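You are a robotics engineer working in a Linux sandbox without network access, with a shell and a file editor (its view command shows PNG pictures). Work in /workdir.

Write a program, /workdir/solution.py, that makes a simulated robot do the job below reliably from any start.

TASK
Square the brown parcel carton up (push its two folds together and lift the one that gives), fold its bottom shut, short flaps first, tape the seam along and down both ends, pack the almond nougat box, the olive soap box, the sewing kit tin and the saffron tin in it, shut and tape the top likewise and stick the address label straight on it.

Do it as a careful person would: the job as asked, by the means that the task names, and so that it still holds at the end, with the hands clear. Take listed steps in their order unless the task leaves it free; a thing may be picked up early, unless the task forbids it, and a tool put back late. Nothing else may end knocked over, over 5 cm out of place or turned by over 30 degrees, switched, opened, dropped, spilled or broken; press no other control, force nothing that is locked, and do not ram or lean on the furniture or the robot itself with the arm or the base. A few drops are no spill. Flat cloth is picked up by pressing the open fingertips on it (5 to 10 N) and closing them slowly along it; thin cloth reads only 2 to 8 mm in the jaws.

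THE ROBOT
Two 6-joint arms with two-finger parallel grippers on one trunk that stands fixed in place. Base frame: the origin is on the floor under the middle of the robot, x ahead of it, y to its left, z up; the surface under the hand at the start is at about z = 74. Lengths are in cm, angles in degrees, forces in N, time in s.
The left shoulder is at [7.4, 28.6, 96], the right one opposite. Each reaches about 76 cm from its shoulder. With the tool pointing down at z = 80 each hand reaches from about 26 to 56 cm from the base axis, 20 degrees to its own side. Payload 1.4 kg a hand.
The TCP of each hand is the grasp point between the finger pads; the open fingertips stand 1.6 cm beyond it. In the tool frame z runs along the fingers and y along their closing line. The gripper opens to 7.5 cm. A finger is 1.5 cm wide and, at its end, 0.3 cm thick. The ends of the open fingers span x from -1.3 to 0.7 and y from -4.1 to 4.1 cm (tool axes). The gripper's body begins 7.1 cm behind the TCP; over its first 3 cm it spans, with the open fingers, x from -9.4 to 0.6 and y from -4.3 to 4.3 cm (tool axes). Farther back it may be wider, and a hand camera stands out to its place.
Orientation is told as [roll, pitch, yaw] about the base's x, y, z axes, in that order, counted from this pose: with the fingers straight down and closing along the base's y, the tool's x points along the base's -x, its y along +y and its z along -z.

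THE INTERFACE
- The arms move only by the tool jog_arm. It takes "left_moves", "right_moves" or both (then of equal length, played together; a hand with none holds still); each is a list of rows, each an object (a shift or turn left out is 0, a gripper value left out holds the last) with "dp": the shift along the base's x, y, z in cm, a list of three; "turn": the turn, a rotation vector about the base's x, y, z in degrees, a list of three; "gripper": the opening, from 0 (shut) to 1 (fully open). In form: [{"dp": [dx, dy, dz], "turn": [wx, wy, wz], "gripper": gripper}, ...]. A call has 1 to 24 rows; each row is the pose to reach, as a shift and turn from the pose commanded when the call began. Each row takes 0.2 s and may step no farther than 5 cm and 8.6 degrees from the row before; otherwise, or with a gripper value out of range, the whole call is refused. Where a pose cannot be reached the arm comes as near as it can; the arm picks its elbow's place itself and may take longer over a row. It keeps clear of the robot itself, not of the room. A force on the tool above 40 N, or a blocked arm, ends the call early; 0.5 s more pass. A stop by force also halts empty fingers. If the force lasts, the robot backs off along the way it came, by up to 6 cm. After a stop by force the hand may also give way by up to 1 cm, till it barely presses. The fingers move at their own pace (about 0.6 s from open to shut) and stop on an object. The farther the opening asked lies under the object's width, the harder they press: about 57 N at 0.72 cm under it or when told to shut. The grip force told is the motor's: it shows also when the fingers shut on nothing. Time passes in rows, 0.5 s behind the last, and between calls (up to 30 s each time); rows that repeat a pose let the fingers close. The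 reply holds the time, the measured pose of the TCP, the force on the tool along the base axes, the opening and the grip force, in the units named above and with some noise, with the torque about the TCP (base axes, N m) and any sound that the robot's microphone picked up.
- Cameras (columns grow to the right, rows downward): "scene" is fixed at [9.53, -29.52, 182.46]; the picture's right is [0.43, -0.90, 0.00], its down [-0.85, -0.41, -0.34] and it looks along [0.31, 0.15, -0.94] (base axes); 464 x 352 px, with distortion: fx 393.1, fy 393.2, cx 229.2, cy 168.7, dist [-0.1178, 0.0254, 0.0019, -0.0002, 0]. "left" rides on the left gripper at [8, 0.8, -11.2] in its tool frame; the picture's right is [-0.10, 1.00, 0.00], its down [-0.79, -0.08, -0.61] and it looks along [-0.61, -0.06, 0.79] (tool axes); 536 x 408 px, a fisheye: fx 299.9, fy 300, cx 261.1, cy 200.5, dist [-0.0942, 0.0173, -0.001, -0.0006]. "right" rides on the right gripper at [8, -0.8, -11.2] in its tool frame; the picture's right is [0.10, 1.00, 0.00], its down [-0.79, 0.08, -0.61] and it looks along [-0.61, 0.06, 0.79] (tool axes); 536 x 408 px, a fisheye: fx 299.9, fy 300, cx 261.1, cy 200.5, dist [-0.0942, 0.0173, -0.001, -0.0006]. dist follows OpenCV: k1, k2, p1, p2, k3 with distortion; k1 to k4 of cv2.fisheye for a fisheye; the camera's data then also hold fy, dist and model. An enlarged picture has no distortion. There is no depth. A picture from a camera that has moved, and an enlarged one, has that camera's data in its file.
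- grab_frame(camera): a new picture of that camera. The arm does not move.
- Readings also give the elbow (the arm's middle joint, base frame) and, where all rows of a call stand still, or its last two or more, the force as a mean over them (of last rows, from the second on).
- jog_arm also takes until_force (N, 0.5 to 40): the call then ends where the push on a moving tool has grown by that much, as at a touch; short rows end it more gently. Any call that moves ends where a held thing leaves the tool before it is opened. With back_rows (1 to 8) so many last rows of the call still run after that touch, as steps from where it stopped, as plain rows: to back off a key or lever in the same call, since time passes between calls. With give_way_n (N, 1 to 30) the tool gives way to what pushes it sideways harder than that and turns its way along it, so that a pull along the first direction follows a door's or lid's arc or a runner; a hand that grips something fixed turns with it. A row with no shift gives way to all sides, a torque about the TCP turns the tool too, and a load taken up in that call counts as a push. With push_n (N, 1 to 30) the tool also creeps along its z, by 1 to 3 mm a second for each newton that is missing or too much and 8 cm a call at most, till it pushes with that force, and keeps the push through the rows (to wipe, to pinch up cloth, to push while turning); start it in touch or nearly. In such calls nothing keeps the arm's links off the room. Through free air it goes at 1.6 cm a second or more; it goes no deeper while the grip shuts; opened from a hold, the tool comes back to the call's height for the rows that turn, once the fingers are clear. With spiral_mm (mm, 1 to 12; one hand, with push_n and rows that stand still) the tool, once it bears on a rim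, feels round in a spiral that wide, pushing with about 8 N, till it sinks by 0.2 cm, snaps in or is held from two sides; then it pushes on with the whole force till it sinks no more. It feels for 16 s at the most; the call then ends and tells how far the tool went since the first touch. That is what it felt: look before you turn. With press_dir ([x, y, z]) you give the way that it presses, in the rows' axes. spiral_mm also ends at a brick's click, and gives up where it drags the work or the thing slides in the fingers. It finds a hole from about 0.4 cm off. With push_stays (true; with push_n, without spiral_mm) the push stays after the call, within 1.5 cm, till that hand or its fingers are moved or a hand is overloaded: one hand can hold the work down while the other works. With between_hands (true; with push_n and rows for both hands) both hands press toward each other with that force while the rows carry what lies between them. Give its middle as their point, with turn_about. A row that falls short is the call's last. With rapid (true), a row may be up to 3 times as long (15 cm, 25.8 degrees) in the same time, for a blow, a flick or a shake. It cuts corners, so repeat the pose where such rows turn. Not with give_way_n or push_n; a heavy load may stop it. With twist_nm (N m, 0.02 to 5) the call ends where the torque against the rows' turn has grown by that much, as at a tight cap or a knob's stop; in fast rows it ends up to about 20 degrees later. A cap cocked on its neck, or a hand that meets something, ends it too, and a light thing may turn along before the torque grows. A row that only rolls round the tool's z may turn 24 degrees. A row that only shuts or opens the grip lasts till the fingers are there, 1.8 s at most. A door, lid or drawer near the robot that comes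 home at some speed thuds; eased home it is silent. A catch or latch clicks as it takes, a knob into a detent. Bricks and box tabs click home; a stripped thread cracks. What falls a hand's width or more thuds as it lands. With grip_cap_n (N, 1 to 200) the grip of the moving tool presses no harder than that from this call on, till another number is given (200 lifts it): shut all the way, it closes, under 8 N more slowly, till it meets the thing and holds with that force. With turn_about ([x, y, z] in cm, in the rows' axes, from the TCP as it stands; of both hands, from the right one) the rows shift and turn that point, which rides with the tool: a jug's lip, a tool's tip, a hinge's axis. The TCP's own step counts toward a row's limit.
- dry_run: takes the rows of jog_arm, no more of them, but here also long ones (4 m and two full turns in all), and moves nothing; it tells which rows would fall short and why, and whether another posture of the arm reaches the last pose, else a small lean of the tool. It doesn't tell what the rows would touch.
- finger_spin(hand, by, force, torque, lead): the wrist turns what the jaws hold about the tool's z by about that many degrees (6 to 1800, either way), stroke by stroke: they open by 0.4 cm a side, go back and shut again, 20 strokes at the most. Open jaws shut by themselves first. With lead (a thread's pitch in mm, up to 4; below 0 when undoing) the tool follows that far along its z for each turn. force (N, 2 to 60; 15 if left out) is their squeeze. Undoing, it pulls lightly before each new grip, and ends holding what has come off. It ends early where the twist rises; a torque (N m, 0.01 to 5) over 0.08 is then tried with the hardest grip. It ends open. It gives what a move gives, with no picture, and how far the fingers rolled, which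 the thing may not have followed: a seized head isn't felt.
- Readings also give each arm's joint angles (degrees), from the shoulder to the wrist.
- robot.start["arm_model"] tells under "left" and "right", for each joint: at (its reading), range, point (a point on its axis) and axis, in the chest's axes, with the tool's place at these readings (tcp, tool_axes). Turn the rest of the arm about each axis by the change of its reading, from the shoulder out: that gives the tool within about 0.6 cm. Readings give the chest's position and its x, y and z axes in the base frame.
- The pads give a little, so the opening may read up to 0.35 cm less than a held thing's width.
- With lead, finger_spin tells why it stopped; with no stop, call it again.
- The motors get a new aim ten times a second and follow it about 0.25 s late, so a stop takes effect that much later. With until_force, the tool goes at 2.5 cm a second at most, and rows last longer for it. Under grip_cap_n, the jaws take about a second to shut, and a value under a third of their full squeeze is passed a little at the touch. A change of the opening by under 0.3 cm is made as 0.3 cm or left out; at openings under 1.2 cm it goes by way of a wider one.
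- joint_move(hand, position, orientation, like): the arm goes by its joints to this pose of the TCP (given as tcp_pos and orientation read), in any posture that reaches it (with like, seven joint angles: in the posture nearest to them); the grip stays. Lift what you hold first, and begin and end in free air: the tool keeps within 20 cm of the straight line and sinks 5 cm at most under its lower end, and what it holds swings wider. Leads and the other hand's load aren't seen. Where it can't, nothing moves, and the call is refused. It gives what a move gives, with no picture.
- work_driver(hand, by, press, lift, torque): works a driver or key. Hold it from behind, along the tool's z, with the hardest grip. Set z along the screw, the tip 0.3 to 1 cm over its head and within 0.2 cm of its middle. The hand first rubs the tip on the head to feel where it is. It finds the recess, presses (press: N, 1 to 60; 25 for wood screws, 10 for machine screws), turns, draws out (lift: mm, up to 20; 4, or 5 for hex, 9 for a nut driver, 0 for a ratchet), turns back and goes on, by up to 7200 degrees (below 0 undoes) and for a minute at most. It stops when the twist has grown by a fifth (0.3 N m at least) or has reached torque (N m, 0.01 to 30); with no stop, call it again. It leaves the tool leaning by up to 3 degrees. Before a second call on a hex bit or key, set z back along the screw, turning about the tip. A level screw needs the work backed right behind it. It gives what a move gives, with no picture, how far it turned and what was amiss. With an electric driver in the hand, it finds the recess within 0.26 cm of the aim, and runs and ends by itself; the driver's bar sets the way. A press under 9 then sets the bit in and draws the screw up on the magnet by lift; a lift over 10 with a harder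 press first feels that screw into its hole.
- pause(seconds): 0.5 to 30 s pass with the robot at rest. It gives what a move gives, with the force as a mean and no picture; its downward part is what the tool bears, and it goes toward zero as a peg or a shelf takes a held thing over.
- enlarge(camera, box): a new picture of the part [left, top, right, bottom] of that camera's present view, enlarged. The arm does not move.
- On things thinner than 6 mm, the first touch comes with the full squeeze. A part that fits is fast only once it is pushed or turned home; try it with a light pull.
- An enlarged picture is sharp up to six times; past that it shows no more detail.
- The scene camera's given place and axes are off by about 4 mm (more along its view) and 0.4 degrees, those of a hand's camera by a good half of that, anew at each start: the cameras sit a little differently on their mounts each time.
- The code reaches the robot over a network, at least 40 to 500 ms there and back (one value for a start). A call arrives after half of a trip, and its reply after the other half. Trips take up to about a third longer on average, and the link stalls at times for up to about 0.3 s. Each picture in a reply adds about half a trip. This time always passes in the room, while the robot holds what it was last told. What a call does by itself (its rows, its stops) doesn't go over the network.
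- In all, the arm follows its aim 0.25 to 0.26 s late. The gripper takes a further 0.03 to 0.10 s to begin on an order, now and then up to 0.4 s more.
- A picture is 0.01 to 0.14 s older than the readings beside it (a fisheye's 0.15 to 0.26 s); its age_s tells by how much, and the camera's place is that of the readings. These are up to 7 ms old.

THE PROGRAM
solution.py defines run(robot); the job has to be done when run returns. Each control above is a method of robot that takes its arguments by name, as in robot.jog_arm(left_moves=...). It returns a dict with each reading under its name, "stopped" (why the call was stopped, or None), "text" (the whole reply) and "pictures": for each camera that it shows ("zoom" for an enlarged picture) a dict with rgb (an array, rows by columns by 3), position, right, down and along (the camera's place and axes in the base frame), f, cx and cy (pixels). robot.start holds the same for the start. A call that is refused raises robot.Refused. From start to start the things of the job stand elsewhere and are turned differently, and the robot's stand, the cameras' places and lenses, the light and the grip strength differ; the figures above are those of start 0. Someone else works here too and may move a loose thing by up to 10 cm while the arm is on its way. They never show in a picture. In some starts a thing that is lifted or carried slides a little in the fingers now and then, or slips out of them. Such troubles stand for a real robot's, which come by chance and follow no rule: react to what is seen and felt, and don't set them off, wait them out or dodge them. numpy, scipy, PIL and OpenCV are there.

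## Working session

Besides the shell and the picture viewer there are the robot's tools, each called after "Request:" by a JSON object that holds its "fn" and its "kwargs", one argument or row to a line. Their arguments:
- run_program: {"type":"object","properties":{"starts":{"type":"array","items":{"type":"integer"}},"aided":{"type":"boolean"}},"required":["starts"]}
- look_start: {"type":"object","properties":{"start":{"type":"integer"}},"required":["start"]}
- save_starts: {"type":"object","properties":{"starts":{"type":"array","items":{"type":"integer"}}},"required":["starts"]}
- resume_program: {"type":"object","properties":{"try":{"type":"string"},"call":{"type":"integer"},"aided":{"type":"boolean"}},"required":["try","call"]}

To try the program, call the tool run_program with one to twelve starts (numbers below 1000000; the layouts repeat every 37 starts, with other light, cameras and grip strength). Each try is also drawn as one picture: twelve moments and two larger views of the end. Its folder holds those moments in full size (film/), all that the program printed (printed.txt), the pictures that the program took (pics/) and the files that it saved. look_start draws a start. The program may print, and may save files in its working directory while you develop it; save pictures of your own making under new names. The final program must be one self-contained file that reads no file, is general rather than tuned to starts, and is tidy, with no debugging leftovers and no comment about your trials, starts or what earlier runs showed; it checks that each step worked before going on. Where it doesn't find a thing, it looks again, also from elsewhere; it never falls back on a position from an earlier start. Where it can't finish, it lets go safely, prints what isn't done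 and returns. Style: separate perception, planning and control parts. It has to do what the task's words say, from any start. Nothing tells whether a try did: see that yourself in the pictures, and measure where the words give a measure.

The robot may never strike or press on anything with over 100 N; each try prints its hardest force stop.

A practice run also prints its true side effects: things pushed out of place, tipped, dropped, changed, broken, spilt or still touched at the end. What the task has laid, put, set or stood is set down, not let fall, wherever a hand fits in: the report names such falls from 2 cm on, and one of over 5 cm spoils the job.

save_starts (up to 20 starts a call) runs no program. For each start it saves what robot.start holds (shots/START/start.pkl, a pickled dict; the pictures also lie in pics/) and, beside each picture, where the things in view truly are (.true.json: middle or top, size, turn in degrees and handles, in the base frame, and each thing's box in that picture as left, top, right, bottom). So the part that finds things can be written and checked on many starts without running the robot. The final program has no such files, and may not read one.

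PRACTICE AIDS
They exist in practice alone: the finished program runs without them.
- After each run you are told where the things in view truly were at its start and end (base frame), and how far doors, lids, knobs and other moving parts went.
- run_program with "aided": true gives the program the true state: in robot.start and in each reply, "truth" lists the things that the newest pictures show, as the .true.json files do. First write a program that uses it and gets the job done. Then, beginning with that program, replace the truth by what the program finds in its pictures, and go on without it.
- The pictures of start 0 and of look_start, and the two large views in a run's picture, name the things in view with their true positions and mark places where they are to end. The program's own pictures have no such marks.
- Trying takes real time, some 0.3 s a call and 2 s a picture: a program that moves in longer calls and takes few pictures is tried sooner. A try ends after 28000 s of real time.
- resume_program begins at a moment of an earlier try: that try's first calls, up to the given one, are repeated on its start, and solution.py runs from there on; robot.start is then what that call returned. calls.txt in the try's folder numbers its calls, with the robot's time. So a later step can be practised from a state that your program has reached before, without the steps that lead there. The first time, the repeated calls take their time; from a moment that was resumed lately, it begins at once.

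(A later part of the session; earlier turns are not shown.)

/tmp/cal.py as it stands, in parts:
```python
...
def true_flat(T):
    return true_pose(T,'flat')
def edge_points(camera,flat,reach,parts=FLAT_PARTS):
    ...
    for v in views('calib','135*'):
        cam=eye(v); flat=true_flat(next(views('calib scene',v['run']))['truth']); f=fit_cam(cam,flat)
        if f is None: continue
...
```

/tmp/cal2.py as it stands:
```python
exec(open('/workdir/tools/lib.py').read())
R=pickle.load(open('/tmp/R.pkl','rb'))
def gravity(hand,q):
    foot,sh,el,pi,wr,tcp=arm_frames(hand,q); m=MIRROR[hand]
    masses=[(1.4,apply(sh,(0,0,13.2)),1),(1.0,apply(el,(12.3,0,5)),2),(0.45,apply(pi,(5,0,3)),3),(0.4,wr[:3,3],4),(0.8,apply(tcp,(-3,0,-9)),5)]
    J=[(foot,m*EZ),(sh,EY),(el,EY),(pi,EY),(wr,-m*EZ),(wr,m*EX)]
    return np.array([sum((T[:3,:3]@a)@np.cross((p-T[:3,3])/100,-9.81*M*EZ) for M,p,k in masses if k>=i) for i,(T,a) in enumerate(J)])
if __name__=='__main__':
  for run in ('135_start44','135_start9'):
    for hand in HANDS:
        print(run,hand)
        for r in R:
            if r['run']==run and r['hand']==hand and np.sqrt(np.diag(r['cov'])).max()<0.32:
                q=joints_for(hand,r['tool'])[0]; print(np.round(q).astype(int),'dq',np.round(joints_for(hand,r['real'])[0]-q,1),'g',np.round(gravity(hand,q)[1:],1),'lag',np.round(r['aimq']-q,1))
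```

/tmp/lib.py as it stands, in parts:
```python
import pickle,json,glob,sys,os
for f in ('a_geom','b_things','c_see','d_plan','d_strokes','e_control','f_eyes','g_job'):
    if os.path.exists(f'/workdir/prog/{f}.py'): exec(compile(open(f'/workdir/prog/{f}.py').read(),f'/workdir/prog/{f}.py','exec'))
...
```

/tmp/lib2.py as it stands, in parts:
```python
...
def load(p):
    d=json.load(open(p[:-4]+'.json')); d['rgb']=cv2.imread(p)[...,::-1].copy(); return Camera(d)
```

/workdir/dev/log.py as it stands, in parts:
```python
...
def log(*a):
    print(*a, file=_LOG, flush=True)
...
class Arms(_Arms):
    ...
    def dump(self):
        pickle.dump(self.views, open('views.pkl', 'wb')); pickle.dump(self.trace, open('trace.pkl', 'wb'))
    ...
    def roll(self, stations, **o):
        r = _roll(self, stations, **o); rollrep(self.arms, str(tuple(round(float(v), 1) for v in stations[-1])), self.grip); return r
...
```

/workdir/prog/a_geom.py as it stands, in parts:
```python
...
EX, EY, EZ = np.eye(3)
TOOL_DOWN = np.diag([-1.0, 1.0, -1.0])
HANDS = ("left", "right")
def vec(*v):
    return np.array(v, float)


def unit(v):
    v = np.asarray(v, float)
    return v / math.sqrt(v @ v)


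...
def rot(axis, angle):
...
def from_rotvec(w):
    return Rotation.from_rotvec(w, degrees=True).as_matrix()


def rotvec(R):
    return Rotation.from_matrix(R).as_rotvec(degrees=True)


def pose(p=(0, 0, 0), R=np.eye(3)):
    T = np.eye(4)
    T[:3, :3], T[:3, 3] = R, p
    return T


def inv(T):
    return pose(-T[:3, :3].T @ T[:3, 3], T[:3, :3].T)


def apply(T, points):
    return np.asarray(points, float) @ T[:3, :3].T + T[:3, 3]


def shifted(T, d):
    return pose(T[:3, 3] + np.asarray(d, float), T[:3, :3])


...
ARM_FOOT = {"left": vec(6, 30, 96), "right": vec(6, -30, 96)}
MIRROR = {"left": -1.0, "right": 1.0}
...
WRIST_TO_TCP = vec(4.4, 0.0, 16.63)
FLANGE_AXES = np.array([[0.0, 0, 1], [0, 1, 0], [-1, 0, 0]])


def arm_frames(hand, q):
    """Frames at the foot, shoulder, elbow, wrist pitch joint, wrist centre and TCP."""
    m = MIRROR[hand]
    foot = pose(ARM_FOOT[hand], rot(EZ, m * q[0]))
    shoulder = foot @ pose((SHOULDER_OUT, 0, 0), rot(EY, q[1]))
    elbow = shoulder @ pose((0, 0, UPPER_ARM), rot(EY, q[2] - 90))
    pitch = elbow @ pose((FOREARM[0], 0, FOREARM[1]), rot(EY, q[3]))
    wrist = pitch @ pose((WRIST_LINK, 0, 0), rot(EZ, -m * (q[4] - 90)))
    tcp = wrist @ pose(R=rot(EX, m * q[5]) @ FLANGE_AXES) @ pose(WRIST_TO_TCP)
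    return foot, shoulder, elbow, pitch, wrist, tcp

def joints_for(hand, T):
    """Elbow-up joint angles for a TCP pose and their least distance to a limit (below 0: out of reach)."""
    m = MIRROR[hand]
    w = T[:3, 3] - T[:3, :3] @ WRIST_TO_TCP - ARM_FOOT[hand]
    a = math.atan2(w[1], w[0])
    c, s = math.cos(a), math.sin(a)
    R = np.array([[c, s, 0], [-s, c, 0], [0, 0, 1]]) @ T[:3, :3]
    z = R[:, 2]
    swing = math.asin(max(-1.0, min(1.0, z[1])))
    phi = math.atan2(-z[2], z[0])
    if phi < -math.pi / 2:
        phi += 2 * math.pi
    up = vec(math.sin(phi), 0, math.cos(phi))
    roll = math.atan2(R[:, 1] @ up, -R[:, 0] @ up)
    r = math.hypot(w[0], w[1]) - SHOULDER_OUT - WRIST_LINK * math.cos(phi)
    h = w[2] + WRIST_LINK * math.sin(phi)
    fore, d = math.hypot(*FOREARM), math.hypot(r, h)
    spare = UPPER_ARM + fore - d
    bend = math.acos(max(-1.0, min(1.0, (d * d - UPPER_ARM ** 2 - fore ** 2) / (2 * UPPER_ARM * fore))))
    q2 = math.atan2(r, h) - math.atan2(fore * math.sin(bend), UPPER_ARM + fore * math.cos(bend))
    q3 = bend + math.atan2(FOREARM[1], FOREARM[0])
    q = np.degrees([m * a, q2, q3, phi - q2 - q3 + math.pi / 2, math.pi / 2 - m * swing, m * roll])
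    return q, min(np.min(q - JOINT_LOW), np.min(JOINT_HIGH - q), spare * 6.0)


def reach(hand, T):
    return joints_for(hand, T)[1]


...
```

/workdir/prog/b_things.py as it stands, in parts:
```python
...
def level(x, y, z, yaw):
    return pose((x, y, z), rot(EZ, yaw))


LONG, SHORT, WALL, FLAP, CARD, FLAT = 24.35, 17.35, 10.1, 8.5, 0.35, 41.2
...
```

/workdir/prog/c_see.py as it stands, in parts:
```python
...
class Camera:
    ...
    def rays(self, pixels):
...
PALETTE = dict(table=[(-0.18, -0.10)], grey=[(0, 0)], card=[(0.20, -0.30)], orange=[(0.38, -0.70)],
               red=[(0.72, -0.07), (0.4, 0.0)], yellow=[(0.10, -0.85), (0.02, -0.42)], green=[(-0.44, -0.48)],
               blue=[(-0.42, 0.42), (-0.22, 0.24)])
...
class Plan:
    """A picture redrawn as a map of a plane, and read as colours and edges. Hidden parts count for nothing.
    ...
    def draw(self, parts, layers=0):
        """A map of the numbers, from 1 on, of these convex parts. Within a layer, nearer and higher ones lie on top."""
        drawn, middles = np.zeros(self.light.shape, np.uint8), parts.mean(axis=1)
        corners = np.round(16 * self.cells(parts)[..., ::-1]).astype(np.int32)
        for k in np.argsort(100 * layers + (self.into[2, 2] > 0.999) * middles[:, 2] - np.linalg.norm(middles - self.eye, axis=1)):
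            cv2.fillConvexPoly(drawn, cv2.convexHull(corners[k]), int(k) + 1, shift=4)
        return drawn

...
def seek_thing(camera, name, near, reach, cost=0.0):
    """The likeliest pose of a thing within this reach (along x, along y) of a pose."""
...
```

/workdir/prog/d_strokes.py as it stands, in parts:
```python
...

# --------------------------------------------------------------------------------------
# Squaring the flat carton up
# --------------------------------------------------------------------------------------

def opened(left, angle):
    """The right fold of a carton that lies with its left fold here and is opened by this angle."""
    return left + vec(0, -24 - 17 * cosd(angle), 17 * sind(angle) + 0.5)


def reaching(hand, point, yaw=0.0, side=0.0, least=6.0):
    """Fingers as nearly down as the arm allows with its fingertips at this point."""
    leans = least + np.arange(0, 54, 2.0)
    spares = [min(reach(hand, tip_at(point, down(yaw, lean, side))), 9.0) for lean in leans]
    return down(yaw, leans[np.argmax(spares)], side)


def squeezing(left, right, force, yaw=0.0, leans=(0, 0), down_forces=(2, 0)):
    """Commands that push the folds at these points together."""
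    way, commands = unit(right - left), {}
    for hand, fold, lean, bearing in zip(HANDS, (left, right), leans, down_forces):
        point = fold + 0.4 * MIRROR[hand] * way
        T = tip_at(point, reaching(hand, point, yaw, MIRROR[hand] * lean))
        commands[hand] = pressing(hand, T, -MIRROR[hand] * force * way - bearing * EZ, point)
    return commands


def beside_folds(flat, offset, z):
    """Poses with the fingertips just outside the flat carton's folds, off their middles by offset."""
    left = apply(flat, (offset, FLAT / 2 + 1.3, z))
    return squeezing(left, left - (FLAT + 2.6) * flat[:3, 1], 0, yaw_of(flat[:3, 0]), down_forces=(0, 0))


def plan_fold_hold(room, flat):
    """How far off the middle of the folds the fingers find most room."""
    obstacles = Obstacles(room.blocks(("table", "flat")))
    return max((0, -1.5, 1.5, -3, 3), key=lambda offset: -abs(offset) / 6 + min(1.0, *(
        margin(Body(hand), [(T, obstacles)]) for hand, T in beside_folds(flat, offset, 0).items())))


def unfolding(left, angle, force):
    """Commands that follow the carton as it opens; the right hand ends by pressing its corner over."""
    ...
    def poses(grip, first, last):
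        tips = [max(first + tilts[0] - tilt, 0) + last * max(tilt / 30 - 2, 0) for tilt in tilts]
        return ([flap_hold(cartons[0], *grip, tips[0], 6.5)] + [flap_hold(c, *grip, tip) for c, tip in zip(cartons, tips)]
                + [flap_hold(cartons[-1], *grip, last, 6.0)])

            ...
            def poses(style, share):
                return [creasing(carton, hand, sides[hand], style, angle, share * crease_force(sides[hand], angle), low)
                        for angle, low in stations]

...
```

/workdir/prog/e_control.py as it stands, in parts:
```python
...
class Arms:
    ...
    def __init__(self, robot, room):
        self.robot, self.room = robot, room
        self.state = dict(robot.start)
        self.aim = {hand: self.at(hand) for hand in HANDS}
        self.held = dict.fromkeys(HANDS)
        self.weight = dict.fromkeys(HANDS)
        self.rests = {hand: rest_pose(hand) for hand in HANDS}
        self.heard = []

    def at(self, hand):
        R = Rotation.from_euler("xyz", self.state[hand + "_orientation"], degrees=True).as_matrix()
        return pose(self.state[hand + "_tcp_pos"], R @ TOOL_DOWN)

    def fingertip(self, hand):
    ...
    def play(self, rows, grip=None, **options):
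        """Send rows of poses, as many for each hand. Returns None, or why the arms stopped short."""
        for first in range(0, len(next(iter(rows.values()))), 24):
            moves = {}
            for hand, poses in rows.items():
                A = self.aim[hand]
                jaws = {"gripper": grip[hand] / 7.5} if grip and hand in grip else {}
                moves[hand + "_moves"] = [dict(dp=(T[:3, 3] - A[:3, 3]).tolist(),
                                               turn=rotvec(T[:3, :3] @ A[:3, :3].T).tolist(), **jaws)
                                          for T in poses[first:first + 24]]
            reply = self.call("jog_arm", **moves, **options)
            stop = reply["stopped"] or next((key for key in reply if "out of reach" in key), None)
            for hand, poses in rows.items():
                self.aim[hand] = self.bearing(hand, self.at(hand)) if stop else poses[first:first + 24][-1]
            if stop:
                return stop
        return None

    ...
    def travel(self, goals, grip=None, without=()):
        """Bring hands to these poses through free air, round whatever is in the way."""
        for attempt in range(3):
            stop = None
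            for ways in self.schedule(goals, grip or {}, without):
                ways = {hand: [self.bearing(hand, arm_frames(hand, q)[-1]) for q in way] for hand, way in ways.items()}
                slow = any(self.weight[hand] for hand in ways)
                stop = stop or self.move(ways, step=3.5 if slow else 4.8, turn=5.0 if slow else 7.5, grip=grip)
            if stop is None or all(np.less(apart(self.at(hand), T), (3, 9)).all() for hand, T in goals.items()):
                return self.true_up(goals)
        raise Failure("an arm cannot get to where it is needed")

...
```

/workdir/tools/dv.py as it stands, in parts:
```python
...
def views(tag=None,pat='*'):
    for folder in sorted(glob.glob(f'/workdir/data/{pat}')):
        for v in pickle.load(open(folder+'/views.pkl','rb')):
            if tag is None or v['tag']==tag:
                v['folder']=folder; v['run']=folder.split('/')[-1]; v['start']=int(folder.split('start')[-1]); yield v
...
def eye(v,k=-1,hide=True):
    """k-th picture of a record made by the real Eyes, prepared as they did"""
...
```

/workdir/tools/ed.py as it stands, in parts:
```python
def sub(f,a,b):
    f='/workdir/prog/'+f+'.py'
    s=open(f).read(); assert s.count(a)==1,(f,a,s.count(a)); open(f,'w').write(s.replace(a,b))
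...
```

```bash
cd /workdir; cat > /tmp/cal3.py <<'EOF'
exec(open('/tmp/cal2.py').read().split("if __name__")[0])
for r in R:
    r['qq']=joints_for(r['hand'],r['tool'])[0]; r['g']=gravity(r['hand'],r['qq']); r['F0']=inv(arm_frames(r['hand'],r['qq'])[-1])
    r['W']=np.linalg.cholesky(np.linalg.inv(4*r['cov']+np.diag([.1,.1,.1,.2,.2,.2])**2)).T
def model(r,p):
    q=r['qq']+p[:6]+p[18:24]*r['g']+p[24:30]*np.sign(r['aimq']-r['qq'])+p[30:36]*np.tanh(r['g']/0.1)
    foot=pose(ARM_FOOT[r['hand']])
    tool=foot@pose(p[12:15],from_rotvec(p[15:18]))@inv(foot)@arm_frames(r['hand'],q)[-1]@r['F0']@r['tool']
    return tool,tool@inv(r['tool'])@r['T0']@pose(p[6:9],from_rotvec(p[9:12]))
def err(r,p):
    C=model(r,p)[1]; return np.r_[(C-r['T'])[:3,3],rotvec(r['T'][:3,:3].T@C[:3,:3])]
def fit(V,sig):
    free=sig>0
    def P(x): p=np.zeros(36); p[free]=x; return p
    def f(x):
        out=[]
        for r in V:
            e=r['W']@err(r,P(x)); n=e@e; out.append(e*math.sqrt(12*math.log1p(n/12)/max(n,1e-9)))
        return np.r_[np.concatenate(out),x/sig[free]]
    s=optimize.least_squares(f,np.zeros(free.sum())); return P(s.x),s.cost*2
base=np.r_[[3]*6,[.22]*3,[.22]*3,[0]*24]
def with_(**k):
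    s=base.copy()
    for name,sl in dict(shift=slice(12,15),tilt=slice(15,17),sag=slice(19,23),lash=slice(24,30),glash=slice(33,35)).items():
        if name in k: s[sl]=k[name]
    return s
if __name__=='__main__':
  for run in sorted({r['run'] for r in R}):
    for hand in HANDS:
        V=[r for r in R if r['run']==run and r['hand']==hand]; print(run,hand,len(V))
        for name,sig in (('off',base),('+shift',with_(shift=1,tilt=1)),('+sag',with_(sag=(.2,.2,1,1))),('all',with_(shift=1,tilt=1,sag=(.2,.2,1,1),lash=.4))):
            p,c=fit(V,sig); ch=[(lambda e:e@e)(r['W']@err(r,p)) for r in V]
            print(' ',name,'%.0f'%c,'med %.1f'%np.median(ch),'bad',sum(x>30 for x in ch),np.round(p[:6],1),*([np.round(p[12:17],1)] if sig[12] else []),*([np.round(p[19:23],2)] if sig[19] else []),*([np.round(p[24:30],2)] if sig[24] else []))
EOF
export OMP_NUM_THREADS=1 OPENBLAS_NUM_THREADS=1; time python3 /tmp/cal3.py | sed 's/  */ /g'
```

```text
135_start41 left 20
 off 213 med 10.7 bad 3 [-0.4 1.8 -2.1 4.3 2.3 -2.5]
 +shift 149 med 2.3 bad 3 [ 0.8 0.6 -0.4 3.7 2. -1.2] [ 1.2 0.1 -0.2 0.5 -0.6]
 +sag 196 med 8.1 bad 3 [-0.4 2.1 -2.5 4.1 2.3 -2.4] [-0.02 0.03 0.66 -0.15]
 all 136 med 1.4 bad 3 [ 0.7 -0.1 -0.7 3.6 1.9 -1.3] [ 1.2 0. -0.3 0.4 -0.7] [0.06 0.04 0.62 0.31] [-0.09 0.04 0.13 0.12 -0. -0.03]
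135_start41 right 21
 off 178 med 8.4 bad 1 [-0. -0.5 1.4 -2.2 -0.7 -1.2]
 +shift 92 med 2.6 bad 1 [-0.4 0.3 -0.2 -1.4 -0.9 -1.4] [-0.8 -0.1 -0.1 -0.2 -0.6]
 +sag 147 med 5.1 bad 1 [-0.1 -1.7 2. -2. -0.7 -1.3] [ 0.13 -0.1 0.96 0.15]
 all 79 med 1.5 bad 1 [-0.3 0.5 0. -1.7 -0.8 -1.2] [-0.8 -0.1 0.1 -0. -0.8] [ 0.01 -0.02 0.45 0.69] [-0.06 0.04 0.05 0.06 -0.02 -0.1 ]
135_start44 left 22
 off 250 med 8.3 bad 3 [-0.7 0.8 -1. 2.5 -1. -6. ]
 +shift 227 med 3.7 bad 4 [-0.5 0.8 -0.2 2.2 -1.2 -5.6] [ 0.5 -0.1 -0.1 0.1 -0.6]
 +sag 236 med 6.1 bad 3 [-0.7 0.8 -1.2 2.3 -0.9 -5.9] [ 0.02 -0.01 0.62 -0.28]
 all 209 med 3.1 bad 4 [-0.4 0. -0.1 2.1 -1.1 -5.6] [ 0.6 -0.2 -0.3 -0. -0.7] [ 0.06 -0.01 0.6 0.37] [-0.11 0.02 0.1 0.06 0.03 -0. ]
135_start44 right 22
 off 111 med 5.4 bad 0 [ 0.4 0.4 -0.2 0.7 2. -0. ]
 +shift 72 med 3.6 bad 0 [ 0.6 0.9 -0. 0.7 1.8 0.3] [ 0.3 -0. -0.3 0.1 -0.8]
 +sag 92 med 5.3 bad 0 [ 0.4 0.5 -0.4 0.4 2. -0.1] [-0. 0.02 0.3 -0.58]
 all 42 med 1.6 bad 0 [ 0.7 0.6 -0.3 0.4 1.8 0.4] [ 0.4 -0. -0.3 0.2 -1.2] [0.05 0.08 0.47 0.58] [-0.13 -0.06 -0.03 0.05 0.03 -0.02]
135_start54 left 21
 off 203 med 11.9 bad 2 [-0.8 1.6 -1.8 3.2 0.4 -2.5]
 +shift 147 med 5.7 bad 2 [-0.3 1.3 -0.7 3.2 -0.1 -1.8] [ 0.8 -0.1 -0.6 0.1 -1.2]
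 +sag 185 med 7.8 bad 2 [-0.8 2. -2.5 2.8 0.4 -2.5] [-0.02 0.09 0.55 -0.46]
 all 129 med 4.5 bad 2 [-0.3 1.1 -1.1 3.3 -0.1 -1.8] [ 0.7 -0.1 -0.7 -0. -1.4] [0.04 0.03 0.35 0.4 ] [-0.16 -0.01 0.1 0.06 -0.14 -0.07]
135_start54 right 19
 off 431 med 27.6 bad 7 [-0.7 1.1 -2.5 5.2 0.8 2.9]
 +shift 276 med 3.5 bad 3 [0.6 0.6 0.1 4.1 0.5 4. ] [ 1.7 -0.6 -0.2 -0. -0.5]
 +sag 380 med 14.7 bad 4 [-0.7 2.9 -2.2 5. 0.8 2.9] [-0.13 -0.14 0.56 -0.75]
 all 263 med 2.3 bad 2 [0.5 0.6 0.2 3.9 0.5 3.8] [ 1.7 -0.5 -0.1 0.1 -0.7] [ 0.03 -0.03 0.65 0.39] [-0.11 -0.02 0.02 0.05 -0.02 0.13]
135_start9 left 22
 off 161 med 10.4 bad 0 [ 0.6 -0. 0.3 -0.9 1.2 -2.6]
 +shift 76 med 3.0 bad 0 [ 0.2 0.7 0.2 -1.1 0.7 -2.6] [-0.4 -0.3 -0. 0.3 -1.1]
 +sag 148 med 8.3 bad 0 [ 0.6 -0.7 -0.1 -1. 1.2 -2.6] [ 0.06 0.07 0.45 -0.06]
 all 60 med 1.9 bad 0 [ 0.1 0.3 -0.1 -1.1 0.7 -2.6] [-0.4 -0.3 -0.2 0.1 -1.3] [0.05 0.05 0.4 0.46] [-0.07 -0.01 -0.02 -0.04 -0.01 -0.03]
135_start9 right 21
 off 666 med 65.9 bad 16 [-1.6 1.8 -3.4 6.1 -0.9 -1.3]
 +shift 425 med 5.3 bad 7 [ 0.1 0.4 0.3 4.7 -0.9 0.3] [ 2. -0.5 -0.4 0.1 -0.5]
 +sag 600 med 39.3 bad 14 [-1.4 4.1 -3. 6.3 -0.7 -1.1] [-0.19 -0.23 0.58 -0.95]
 all 409 med 2.6 bad 7 [ 0.2 -0. 0.3 5.2 -0.9 0.4] [ 2.1 -0.5 -0.6 0.2 -0.8] [ 0.06 -0.05 0.51 0.73] [-0.03 -0.02 -0.03 -0.01 0.05 -0.1 ]
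real	0m37.422s
user	0m37.144s
sys	0m0.069s
```

```bash
cd /workdir; cat > /tmp/cal4.py <<'EOF'
exec(open('/tmp/cal.py').read().split("if __name__")[0]); exec(open('/tmp/cal3.py').read().split("if __name__")[0].replace("exec(open('/tmp/cal2.py').read().split(\"","#").split('\n',1)[1]) if 0 else None
exec(open('/tmp/cal2.py').read().split("if __name__")[0])
src=open('/tmp/cal3.py').read(); exec(src[src.index('for r in R'):src.index("if __name__=='__main__'")])
RR={(r['run'],r['n']):r for r in R}; OUT=[]; PS={}
for run in sorted({r['run'] for r in R}):
    flat=true_flat(next(views('calib scene',run))['truth'])
    for hand in HANDS:
        p,c=fit([r for r in R if r['run']==run and r['hand']==hand],with_(shift=1.5,tilt=1,sag=(.2,.2,1,1))); PS[run,hand]=p
        for v in views('calib',run):
            if v['hand']!=hand: continue
            cam=eye(v); tool=v['at'][hand]; q=joints_for(hand,tool)[0]
            r=dict(run=run,hand=hand,n=v['n'],tool=tool,T0=cam.T.copy(),qq=q,aimq=v['aimq'],g=gravity(hand,q),F0=inv(arm_frames(hand,q)[-1]),flat=flat)
            cam.T=model(r,p)[1]; E=edge_points(cam,flat,1.6)
            if len(E)>10: r.update(E=E,rays=cam.rays(E[:,:2])@cam.T[:3,:3]); OUT.append(r)
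pickle.dump((OUT,PS),open('/tmp/O.pkl','wb'))
EOF
export OMP_NUM_THREADS=1 OPENBLAS_NUM_THREADS=1; time python3 /tmp/cal4.py
cat > /tmp/cal5.py <<'EOF'
exec(open('/tmp/cal2.py').read().split("if __name__")[0])
src=open('/tmp/cal3.py').read(); exec(src[src.index('for r in R'):src.index("if __name__=='__main__'")])
O,PS=pickle.load(open('/tmp/O.pkl','rb'))
def res(r,p):
    T=model(r,p)[1]; E=r['E']; d=r['rays']@T[:3,:3].T; L=(E[:,4]+p[37]-T[2,3])/d[:,2]
    P=T[:3,3]+d*L[:,None]; n=E[:,5:]; scale=np.maximum(L,20)/35*np.hypot(1,(d*n).sum(1)/d[:,2])
    facing=-(d*n).sum(1)/abs(d[:,2])
    return (((P-E[:,2:5])*n).sum(1)-p[36]*scale-p[38]*np.maximum(facing,0)-p[39]*np.minimum(facing,0))/scale
def fit2(V,sig,p0):
    free=sig>0
    def P(x): p=p0.copy(); p[free]=x; return p
    s=optimize.least_squares(lambda x: np.r_[np.concatenate([res(r,P(x)) for r in V])/0.1,x/sig[free]],p0[free],loss='cauchy'); return P(s.x),s.cost*2,np.median(abs(s.fun))*0.1
if __name__=='__main__':
  F={}
  for (run,hand),p in PS.items():
    V=[r for r in O if r['run']==run and r['hand']==hand]
    for name,sig in (('all',np.r_[with_(shift=2,tilt=1,sag=(.2,.2,1,1)),.2,0,.3,.3]),('notilt',np.r_[with_(shift=2,sag=(.2,.2,1,1)),.2,0,.3,.3])):
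        p0=np.r_[p,0,0,0,0]*(sig>0); q,c,m=fit2(V,sig,p0); F[run,hand,name]=q
        print(run[9:],hand[0],name,'%.0f %.3f'%(c,m),np.round(q[:6],1),np.round(q[6:12],1),np.round(q[12:17],1),np.round(q[19:23],2),np.round(q[[36,38,39]],2))
  pickle.dump(F,open('/tmp/F.pkl','wb'))
EOF
time python3 /tmp/cal5.py | sed 's/  */ /g'
```

```text
41 l all 51 0.002 [ 0.6 0.3 -0.7 3.8 1.9 -1.2] [-0. -0. -0.1 0. -0. 0. ] [ 1.2 0.3 1034.8 0.2 -0.4] [ 0.03 -0.01 0.55 0.24] [ -0. -1034.76 -1035.17]
41 l notilt 51 0.002 [ 0.6 0.4 -0.7 3.8 2. -1.2] [-0. -0. -0.1 0. -0. 0. ] [ 1.3 0.3 1090.2 0. -0. ] [ 0.03 -0.01 0.55 0.24] [ -0. -1090.15 -1090.54]
41 r all 47 0.003 [-0.4 0.2 -0. -1.5 -0.9 -1.4] [ 0.2 0. -0. -0. 0.1 0. ] [ -0.7 -0.1 661.3 -0.2 -0.4] [ 0. -0.01 0.27 0.34] [ -0.01 -660.96 -661.31]
41 r notilt 47 0.003 [-0.4 0.1 -0. -1.5 -0.9 -1.4] [ 0.1 0. -0. -0. 0.1 0. ] [ -0.5 -0.2 716. -0. -0. ] [ 0.01 -0.01 0.26 0.28] [ -0.01 -715.53 -716.04]
44 l all 50 0.002 [-0.1 0.6 -0.5 1.9 -1.1 -5.2] [ 0. 0. 0. -0. 0. 0.] [ 0.6 0.3 983.4 0.1 -0.5] [ 0.02 0.03 0.48 -0.05] [ 0.01 -983.88 -982.81]
44 l notilt 51 0.002 [-0.1 0.5 -0.5 1.9 -1. -5.3] [ 0. 0. 0. -0. 0. 0.] [ 0.7 0.2 1052.9 -0. -0. ] [ 0.03 0.03 0.51 -0.1 ] [ 0.01 -1053.29 -1052.12]
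44 r all 47 0.003 [ 0.6 -0.2 0.1 0.7 1.9 0.2] [-0.1 0. 0.1 -0. -0. -0. ] [ 0.6 0.1 672. 0. -0.4] [ 0.05 0.02 0.29 -0.01] [ 0. -672.73 -672.16]
44 r notilt 47 0.002 [ 0.5 -0.5 0.2 0.7 1.9 0.2] [-0.1 0. 0.1 -0. -0. -0. ] [ 0.7 0.1 711.9 0. -0. ] [ 0.05 0.02 0.28 -0.12] [ 0. -712.51 -711.81]
54 l all 50 0.003 [-0.3 0.8 -0.4 2.5 0.1 -1.7] [-0. 0. 0. -0. -0. 0.] [ 0.6 0. 1067.6 0.3 -0.5] [ 0.02 0.01 0.12 -0.11] [ 0.01 -1067.86 -1066.87]
54 l notilt 50 0.003 [-0.4 0.8 -0.3 2.5 0.2 -1.8] [-0. 0. 0. -0. -0. 0.] [ 0.8 0. 1160.3 -0. -0. ] [ 0.03 0.01 0.11 -0.09] [ 0.01 -1160.5 -1159.39]
54 r all 50 0.002 [0.2 0.8 0.1 3.2 0.5 3.7] [ 0. 0. 0. -0. 0. 0.] [ 1.4 -0.4 912.2 -0.1 -0.3] [-0.01 0.07 0.29 -0.04] [ 0.01 -912.05 -911.64]
54 r notilt 50 0.002 [0.1 0.7 0.2 3.1 0.5 3.6] [-0. 0. 0. -0. 0. 0.] [ 1.5 -0.4 945.6 0. -0. ] [-0.01 0.08 0.29 -0.05] [ 0.01 -945.27 -944.82]
9 l all 48 0.003 [ 0.4 0. -0.1 -0.7 0.8 -2.3] [ 0.1 -0.1 -0.1 0.1 0. 0. ] [ 0. -0.1 696.4 0.3 -0.6] [0.05 0. 0.4 0.02] [ -0. -696.56 -696.26]
9 l notilt 48 0.002 [ 0.4 -0. -0.2 -0.6 0.9 -2.4] [ 0.1 -0.1 -0.1 0.1 0. 0. ] [ 0.2 -0.1 835. 0. -0. ] [ 0.05 -0. 0.47 -0.01] [ -0. -835.15 -834.77]
9 r all 49 0.003 [ 0. 0.1 0. 4.8 -0.9 0.2] [ 0.1 0.1 0.1 -0.1 0. 0. ] [ 2.1 -0.5 774.1 -0. -0.2] [0.01 0.03 0.21 0.02] [ 0.01 -774.71 -774.26]
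9 r notilt 49 0.003 [ 0. 0. 0.1 4.7 -0.9 0.1] [ 0.1 0. 0.1 -0. 0. 0. ] [ 2.1 -0.5 788.7 0. -0. ] [ 0.01 0.04 0.2 -0.02] [ 0.01 -789.22 -788.73]
real	0m43.503s
user	0m40.911s
sys	0m2.260s

real	0m55.375s
user	0m54.594s
sys	0m0.140s
```

```bash
cd /workdir; python3 - <<'EOF'
s=open('/tmp/cal5.py').read()
s=s.replace("scale=np.maximum(L,20)/35*np.hypot(1,(d*n).sum(1)/d[:,2])","scale=r.setdefault('scale',np.maximum(L,20)/35*np.hypot(1,(d*n).sum(1)/d[:,2]))")
s=s.replace("facing=-(d*n).sum(1)/abs(d[:,2])","facing=r.setdefault('facing',-(d*n).sum(1)/abs(d[:,2]))")
open('/tmp/cal5.py','w').write(s)
EOF
export OMP_NUM_THREADS=1 OPENBLAS_NUM_THREADS=1; time python3 /tmp/cal5.py | sed 's/  */ /g'
```

```text
41 l all 1089 0.055 [ 0.8 0.8 -0.3 3.6 1.8 -1. ] [ 0. -0.1 -0.4 -0.2 -0.2 -0.1] [ 1.4 0.1 -0.2 -0. -1.1] [ 0.03 -0.01 0.42 0.7 ] [ 0.01 0.07 -0.03]
41 l notilt 1286 0.058 [ 0.8 0.5 -0.2 3.7 2. -1.2] [ 0.1 -0.1 -0.3 -0.1 -0.2 -0.1] [ 1.5 0.1 -5.8 0. -0. ] [ 0.03 -0.05 0.54 0.71] [-0.01 5.72 5.8 ]
41 r all 628 0.041 [-0.3 0.2 0.5 -1.5 -0.9 -1.3] [ 0.3 0. -0.4 -0.2 0. -0. ] [-0.7 -0. -0.4 -0.1 -0.9] [ 0.03 -0.1 0.61 0.64] [-0. -0.22 0.22]
41 r notilt 675 0.041 [-0.2 -0.6 1.1 -1.5 -0.9 -1.4] [ 0.3 0.1 -0.4 -0.1 -0. -0.1] [ -0.5 -0.1 -14.5 -0. -0. ] [ 0.05 -0.16 0.61 0.27] [-0.05 14.01 14.37]
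44 l all 1381 0.057 [-0.3 1.7 -0.6 2.3 -1.2 -5.3] [-0.1 -0.1 0.1 0. 0.2 0.1] [ 0.4 0.2 -0.3 -0.2 -1.2] [-0.01 -0.05 0.53 0.6 ] [ 0.15 -0.11 0.34]
44 l notilt 1530 0.064 [-0.4 0.6 -0.4 2.2 -1.1 -5.5] [-0.1 -0. 0.2 0. 0.2 0.1] [ 0.8 -0. -0.1 -0. -0. ] [ 0.03 -0.01 0.54 0.32] [ 0.09 -0.07 0.69]
44 r all 824 0.048 [0.6 0.2 0.1 0.4 1.9 0.2] [-0.1 -0.1 0.4 0.1 -0. 0. ] [ 0.4 0.1 -0.1 0.2 -0.6] [0.04 0.02 0.52 0.6 ] [-0. -0.29 0.14]
44 r notilt 874 0.052 [ 0.5 -0.3 0.3 0.3 1.9 0.1] [-0.1 -0.1 0.5 0.1 -0.1 -0. ] [ 0.6 0.1 -0.4 0. -0. ] [0.05 0.02 0.52 0.36] [-0.04 0.21 0.73]
54 l all 1149 0.065 [-0. 2.3 -1.7 2.6 -0.1 -1.4] [ 0. -0.2 0.4 -0.3 0. 0. ] [ 0.7 0.4 -0.1 -0.1 -1.6] [-0. 0.09 0.47 0.1 ] [ 0.16 -0.38 0.16]
54 l notilt 1309 0.078 [ 0.2 1.9 -1.8 2.6 -0.2 -1.4] [-0. -0.2 0.5 -0.3 0.2 0.2] [ 1.3 0.5 -8.1 -0. -0. ] [-0.02 0.15 0.35 -0.25] [0.13 7.95 8.84]
54 r all 892 0.052 [ 0.5 -0.2 0.5 3.8 0.5 4. ] [ 0.1 0. 0.1 -0. -0. -0. ] [ 2.1 -0.4 -0.3 0. -0.8] [0.06 0.06 0.51 0.88] [-0.07 0.01 -0.06]
54 r notilt 939 0.051 [ 0.5 -0.5 0.6 3.7 0.5 4. ] [ 0.1 0.1 0.1 0. -0. -0. ] [ 2.3 -0.4 -0.1 0. -0. ] [0.07 0.07 0.49 0.63] [-0.07 0.01 0.28]
9 l all 884 0.047 [ 0.4 0.1 -0. -0.8 0.7 -2.5] [ 0.1 -0. -0.3 0.2 -0. -0.1] [-0.2 -0.1 -0.2 0.1 -1.2] [0.05 0. 0.45 0.3 ] [-0. -0.06 0.01]
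9 l notilt 990 0.048 [ 0.3 -0.1 -0.1 -0.8 0.8 -2.7] [ 0.1 -0. -0.4 0.2 -0. -0.1] [-0.1 -0.2 -8.5 0. -0. ] [ 0.06 -0.01 0.54 0.19] [0. 8.49 8.82]
9 r all 974 0.055 [ 0.1 -0.7 0.6 4.9 -0.9 0.3] [ 0.2 -0. 0.3 -0.2 -0.1 -0.1] [ 2.4 -0.3 -0.6 0. -0.4] [0.07 0.02 0.46 0.6 ] [-0.03 -0.18 0.09]
9 r notilt 994 0.053 [ 0.1 -0.8 0.5 4.8 -0.9 0.2] [ 0.2 -0. 0.3 -0.1 -0.1 -0.1] [ 2.5 -0.4 -0.5 0. -0. ] [0.07 0.03 0.44 0.4 ] [-0.04 -0.05 0.29]
real	0m26.615s
user	0m26.285s
sys	0m0.075s
```

```bash
cd /workdir; cp -r prog /tmp/prog_before_calib; cat tools/ed.py; grep -n "CAMERA_PLACE\|ARM_FOOT" prog/*.py | cut -c1-150; sed -n 60,94p prog/a_geom.py | grep -A1 "^def "
```

```text
def sub(f,a,b):
    f='/workdir/prog/'+f+'.py'
    s=open(f).read(); assert s.count(a)==1,(f,a,s.count(a)); open(f,'w').write(s.replace(a,b))
def between(f,a,b,new):
    f='/workdir/prog/'+f+'.py'
    s=open(f).read(); assert s.count(a)==1,(f,a,s.count(a)); i=s.index(a); j=s.index(b,i+1) if b else len(s); open(f,'w').write(s[:i]+new+s[j:])
prog/a_geom.py:118:ARM_FOOT = {"left": vec(6, 30, 96), "right": vec(6, -30, 96)}
prog/a_geom.py:130:    foot = pose(ARM_FOOT[hand], rot(EZ, m * q[0]))
prog/a_geom.py:142:    w = T[:3, 3] - T[:3, :3] @ WRIST_TO_TCP - ARM_FOOT[hand]
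prog/d_plan.py:134:    return min([rest_pose(hand)] + [pose(vec(*ARM_FOOT[hand][:2], z) + radius * heading(side * turn), down(side * turn, lean))
prog/d_strokes.py:15:CAMERA_PLACE = vec(8, 0, -11.2)
prog/d_strokes.py:22:    return pose(np.asarray(target, float) - distance * along - R @ CAMERA_PLACE, R)
prog/d_strokes.py:28:    bearing = yaw_of(target - ARM_FOOT[hand]) if bearing is None else bearing
def pose(p=(0, 0, 0), R=np.eye(3)):
    T = np.eye(4)
--
def inv(T):
    return pose(-T[:3, :3].T @ T[:3, 3], T[:3, :3].T)
--
def apply(T, points):
    return np.asarray(points, float) @ T[:3, :3].T + T[:3, 3]
--
def shifted(T, d):
    return pose(T[:3, 3] + np.asarray(d, float), T[:3, :3])
--
def turn_about(point, axis, angle):
    R = rot(axis, angle)
--
def blend(A, B, s):
    w = rotvec(B[:3, :3] @ A[:3, :3].T)
--
def apart(A, B):
    """Distance and angle between two poses."""
--
def tool_axes(z, y):
```

```bash
cd /workdir; python3 - <<'EOF'
exec(open('tools/ed.py').read())
sub('a_geom','''FLANGE_AXES = np.array([[0.0, 0, 1], [0, 1, 0], [-1, 0, 0]])


def arm_frames(hand, q):
    """Frames at the foot, shoulder, elbow, wrist pitch joint, wrist centre and TCP."""
    m = MIRROR[hand]
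    foot = pose(ARM_FOOT[hand], rot(EZ, m * q[0]))''','''FLANGE_AXES = np.array([[0.0, 0, 1], [0, 1, 0], [-1, 0, 0]])

# By how much each joint (degrees) and the foot (cm) of an arm stand otherwise than read. Measured anew at each start.
UNBIASED = np.zeros(9)
BIAS = dict.fromkeys(HANDS, UNBIASED)


def arm_frames(hand, q, bias=None):
    """Frames at the foot, shoulder, elbow, wrist pitch joint, wrist centre and TCP, for these joint readings."""
    m, bias = MIRROR[hand], BIAS[hand] if bias is None else bias
    q = q + bias[:6]
    foot = pose(ARM_FOOT[hand] + bias[6:], rot(EZ, m * q[0]))''')
sub('a_geom','''def joints_for(hand, T):
    """Elbow-up joint angles for a TCP pose and their least distance to a limit (below 0: out of reach)."""
    m = MIRROR[hand]
    w = T[:3, 3] - T[:3, :3] @ WRIST_TO_TCP - ARM_FOOT[hand]''','''def joints_for(hand, T, bias=None):
    """Elbow-up joint readings for a TCP pose and their least distance to a limit (below 0: out of reach)."""
    m, bias = MIRROR[hand], BIAS[hand] if bias is None else bias
    w = T[:3, 3] - T[:3, :3] @ WRIST_TO_TCP - ARM_FOOT[hand] - bias[6:]''')
sub('a_geom','''math.pi / 2 - m * swing, m * roll])
''','''math.pi / 2 - m * swing, m * roll]) - bias[:6]
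''')
sub('a_geom','''def reach(hand, T):''','''def as_true(hand, T, bias=None):
    """Where the TCP truly is when it reads like this."""
    return arm_frames(hand, joints_for(hand, T, UNBIASED)[0], bias)[-1]


def as_read(hand, T):
    return arm_frames(hand, joints_for(hand, T)[0], UNBIASED)[-1]


def reach(hand, T):''')
sub('e_control','''    def at(self, hand):
        R = Rotation.from_euler("xyz", self.state[hand + "_orientation"], degrees=True).as_matrix()
        return pose(self.state[hand + "_tcp_pos"], R @ TOOL_DOWN)
''','''    def reading(self, hand):
        R = Rotation.from_euler("xyz", self.state[hand + "_orientation"], degrees=True).as_matrix()
        return pose(self.state[hand + "_tcp_pos"], R @ TOOL_DOWN)

    def at(self, hand):
        return as_true(hand, self.reading(hand))

    def allow_for(self, hand, bias):
        """From now on, reckon with this bias of an arm."""
        self.aim[hand] = as_true(hand, as_read(hand, self.aim[hand]), bias)
        BIAS[hand] = bias
''')
sub('e_control','''        self.state = dict(robot.start)
''','''        self.state = dict(robot.start)
        BIAS.update(dict.fromkeys(HANDS, UNBIASED))
''')
sub('e_control','''                A = self.aim[hand]
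                jaws''','''                A, *read = (as_read(hand, T) for T in (self.aim[hand], *poses[first:first + 24]))
                jaws''')
sub('e_control','''                moves[hand + "_moves"] = [dict(dp=(T[:3, 3] - A[:3, 3]).tolist(),
                                               turn=rotvec(T[:3, :3] @ A[:3, :3].T).tolist(), **jaws)
                                          for T in poses[first:first + 24]]''','''                moves[hand + "_moves"] = [dict(dp=(T - A)[:3, 3].tolist(), turn=rotvec((T @ inv(A))[:3, :3]).tolist(), **jaws)
                                          for T in read]''')
sub('e_control','step=3.5 if slow else 4.8','step=3.5 if slow else 4.3')
sub('c_see','''# --------------------------------------------------------------------------------------
# The carton
# --------------------------------------------------------------------------------------
''','''# --------------------------------------------------------------------------------------
# Calibration. The flat carton's outline, seen from many sides, tells how the arms and cameras are off
# --------------------------------------------------------------------------------------

FLAT_PANELS = np.array([[(x, y, z + d) for x in (-half, half) for y, z in ends for d in (-CARD / 2, CARD / 2)] for half, *ends in (
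    (13.65, (-3.5, 0.18), (20.5, 0.18)), (13.25, (3.5, 1.18), (20.5, 0.58)),
    (13.65, (-20.5, 1.18), (3.5, 1.18)), (13.25, (-20.5, 0.78), (-3.5, 0.18)))])


def outline_marks(camera, flat, reach):
    """Marks on the flat carton's outline, sought within this reach of where it should lie.

    Each has a ray in the camera's axes, and a point of the outline and its normal in the flat's frame."""
    plan = Plan(camera, flat @ pose(0.7 * EZ), (15 + reach, 22 + reach), 0.1)
    inside = (plan.draw(apply(flat, FLAT_PANELS)) > 0).astype(np.uint8)
    rim = max(cv2.findContours(inside, cv2.RETR_EXTERNAL, cv2.CHAIN_APPROX_NONE)[0], key=len)[::8, 0, ::-1]
    normals = (np.roll(rim, -1, axis=0) - np.roll(rim, 1, axis=0))[:, ::-1] * (1, -1)
    normals = normals / np.linalg.norm(normals, axis=1, keepdims=True)
    steps = np.arange(-round(reach / plan.cell), round(reach / plan.cell) + 1)
    lines = np.moveaxis(rim[:, None] + steps[:, None] * normals[:, None], -1, 0)
    layers = (plan.seen, plan.colours["table"], plan.colours["card"], np.log(plan.light + 12) / 2,
              plan.tints @ unit(np.subtract(*PALETTE["table"], *PALETTE["card"])))
    marks = []
    for cell, normal, seen, table, card, *shades in zip(rim, normals, *(
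            ndimage.map_coordinates(layer.astype(np.float32), lines, order=1) for layer in layers)):
        k = np.argmax(np.convolve(table, np.repeat((1, -1), 5), "same")[9:-9]) + 9
        if seen[k - 9:k + 9].min() > 0.99 and table[k + 3:k + 7].mean() > 0.7 and card[k - 9:k - 2].max() > 0.7:
            beyond = np.average(steps[k - 3:k + 4], weights=(np.gradient(shades, axis=1) ** 2).sum(axis=0)[k - 3:k + 4] ** 2)
            point, outward = vec(*plan.low + plan.cell * cell, 0.7), vec(*normal, 0)
            marks.append((unit(apply(inv(camera.T) @ flat, point + beyond * plan.cell * outward)), point, outward))
    return np.reshape(marks, (-1, 3, 3))


def misses(marks, camera):
    """How far (cm) the rays of a camera at this pose in the flat's frame pass outside their marks."""
    rays, points, normals = marks[:, 0] @ camera[:3, :3].T, marks[:, 1], marks[:, 2]
    hits = camera[:3, 3] + rays * (points[:, 2:] - camera[2, 3]) / np.minimum(rays[:, 2:], -0.05)
    return ((hits - points) * normals).sum(axis=1)


def best_fit(errors, spreads, start):
    """The values that make most of these errors (cm) vanish. They are expected within these spreads of zero."""
    for tolerance in (1.0, 0.3, 0.1):
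        start = optimize.least_squares(lambda values: np.r_[errors(values) / tolerance, values / spreads], start, loss="cauchy").x
    return start


def calibrate_scene(camera, flat):
    """How far the scene camera stands nearer than it says, as a shift, and where the flat then lies."""
    marks, toward = outline_marks(camera, flat, 1.6), unit(flat[:3, 3] - camera.T[:3, 3])
    if len(marks) < 50:
        return np.zeros(3), flat

    def moved(values):
        return values[3] * toward, flat @ level(*values[:2], 0, values[2])

    return moved(best_fit(lambda values: misses(marks, inv(moved(values)[1]) @ shifted(camera.T, moved(values)[0])),
                          vec(1, 1, 2, 0.4), np.zeros(4)))


def calibrate_arm(hand, views, flat):
    """An arm's bias, how its camera is off on its mount, and by how much the marks are still missed.

    Each view is a picture of the flat carton with the tool's reading."""
    stated = [inv(reading) @ camera.T for camera, reading in views]
    values, spreads = np.zeros(15), vec(1, 1, 1, 3, 2, 3, 2, 2, 1, *[0.15] * 6)

    def mount(values):
        return pose(values[9:12], from_rotvec(values[12:]))

    def places(values):
        return [as_true(hand, reading, values[:9]) @ T @ mount(values) for (_, reading), T in zip(views, stated)]

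    def errors(values):
        return np.concatenate([misses(each, inv(flat) @ T) for each, T in zip(marks, places(values))])

    for reach in (3.5, 2.5, 1.7):
        marks = []
        for (camera, _), camera.T in zip(views, places(values)):
            marks.append(outline_marks(camera, seek_thing(camera, "flat", flat, (9, 9), 0.5) if reach > 3 else flat, reach))
        values = best_fit(errors, spreads, values)
    return values[:9], mount(values), np.abs(errors(values))


# --------------------------------------------------------------------------------------
# The carton
# --------------------------------------------------------------------------------------
''')
EOF
cat > /tmp/cal6.py <<'EOF'
exec(open('/workdir/tools/dv.py').read())
import time
exec(open('/tmp/cal2.py').read().split("if __name__")[0].split('\n',1)[1]); src=open('/tmp/cal3.py').read(); exec(src[src.index('def model'):src.index("def err")])
F=pickle.load(open('/tmp/F.pkl','rb'))
TR=[e for s in (44,35) for e in pickle.load(open(f'/workdir/runs/134_start{s}/trace.pkl','rb'))]
WORK={h:[e['at'][h] for e in TR if e['at'][h][2,3]<100 and 'travel' not in e['phase']][::4] for h in HANDS}
def full(run,h,T):
    q=joints_for(h,T)[0]; return model(dict(hand=h,qq=q,aimq=q,g=gravity(h,q),F0=inv(arm_frames(h,q)[-1]),tool=T,T0=T),F[run,h,'all'][:36])[0]
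if __name__=='__main__':
  dice=np.random.default_rng(0)
  for run in sorted({k[0] for k in F}):
    sc=next(views('calib scene',run)); flat=true_flat(sc['truth'])
    for h in HANDS:
        V=[v for v in views('calib',run) if v['hand']==h]; ref=[full(run,h,T) for T in WORK[h]]
        d=np.array([(a-b)[:3,3] for a,b in zip(ref,WORK[h])]); print(run[9:],h[0],'raw mean',d.mean(0).round(1),'rms %.2f max %.1f'%(np.sqrt((d**2).sum(1).mean()),np.linalg.norm(d,axis=1).max()))
        for n in (22,7,7):
            t=time.time(); bias,mount,e=calibrate_arm(h,[(eye(V[k]),V[k]['at'][h]) for k in dice.permutation(len(V))[:n]],flat)
            d=np.array([(a-as_true(h,T,bias))[:3,3] for a,T in zip(ref,WORK[h])])
            print('   ',n,len(e),'%.2f'%np.median(e),bias.round(1),'mean',d.mean(0).round(1),'rms %.2f max %.1f'%(np.sqrt((d**2).sum(1).mean()),np.linalg.norm(d,axis=1).max()),'%.0fs'%(time.time()-t))
EOF
export OMP_NUM_THREADS=1 OPENBLAS_NUM_THREADS=1; time python3 /tmp/cal6.py | sed 's/  */ /g'
```

```text
Traceback (most recent call last):
  File "/tmp/cal6.py", line 12, in <module>
    sc=next(views('calib scene',run)); flat=true_flat(sc['truth'])
                                            ^^^^^^^^^
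NameError: name 'true_flat' is not defined

real	0m0.723s
user	0m0.587s
sys	0m0.089s
```

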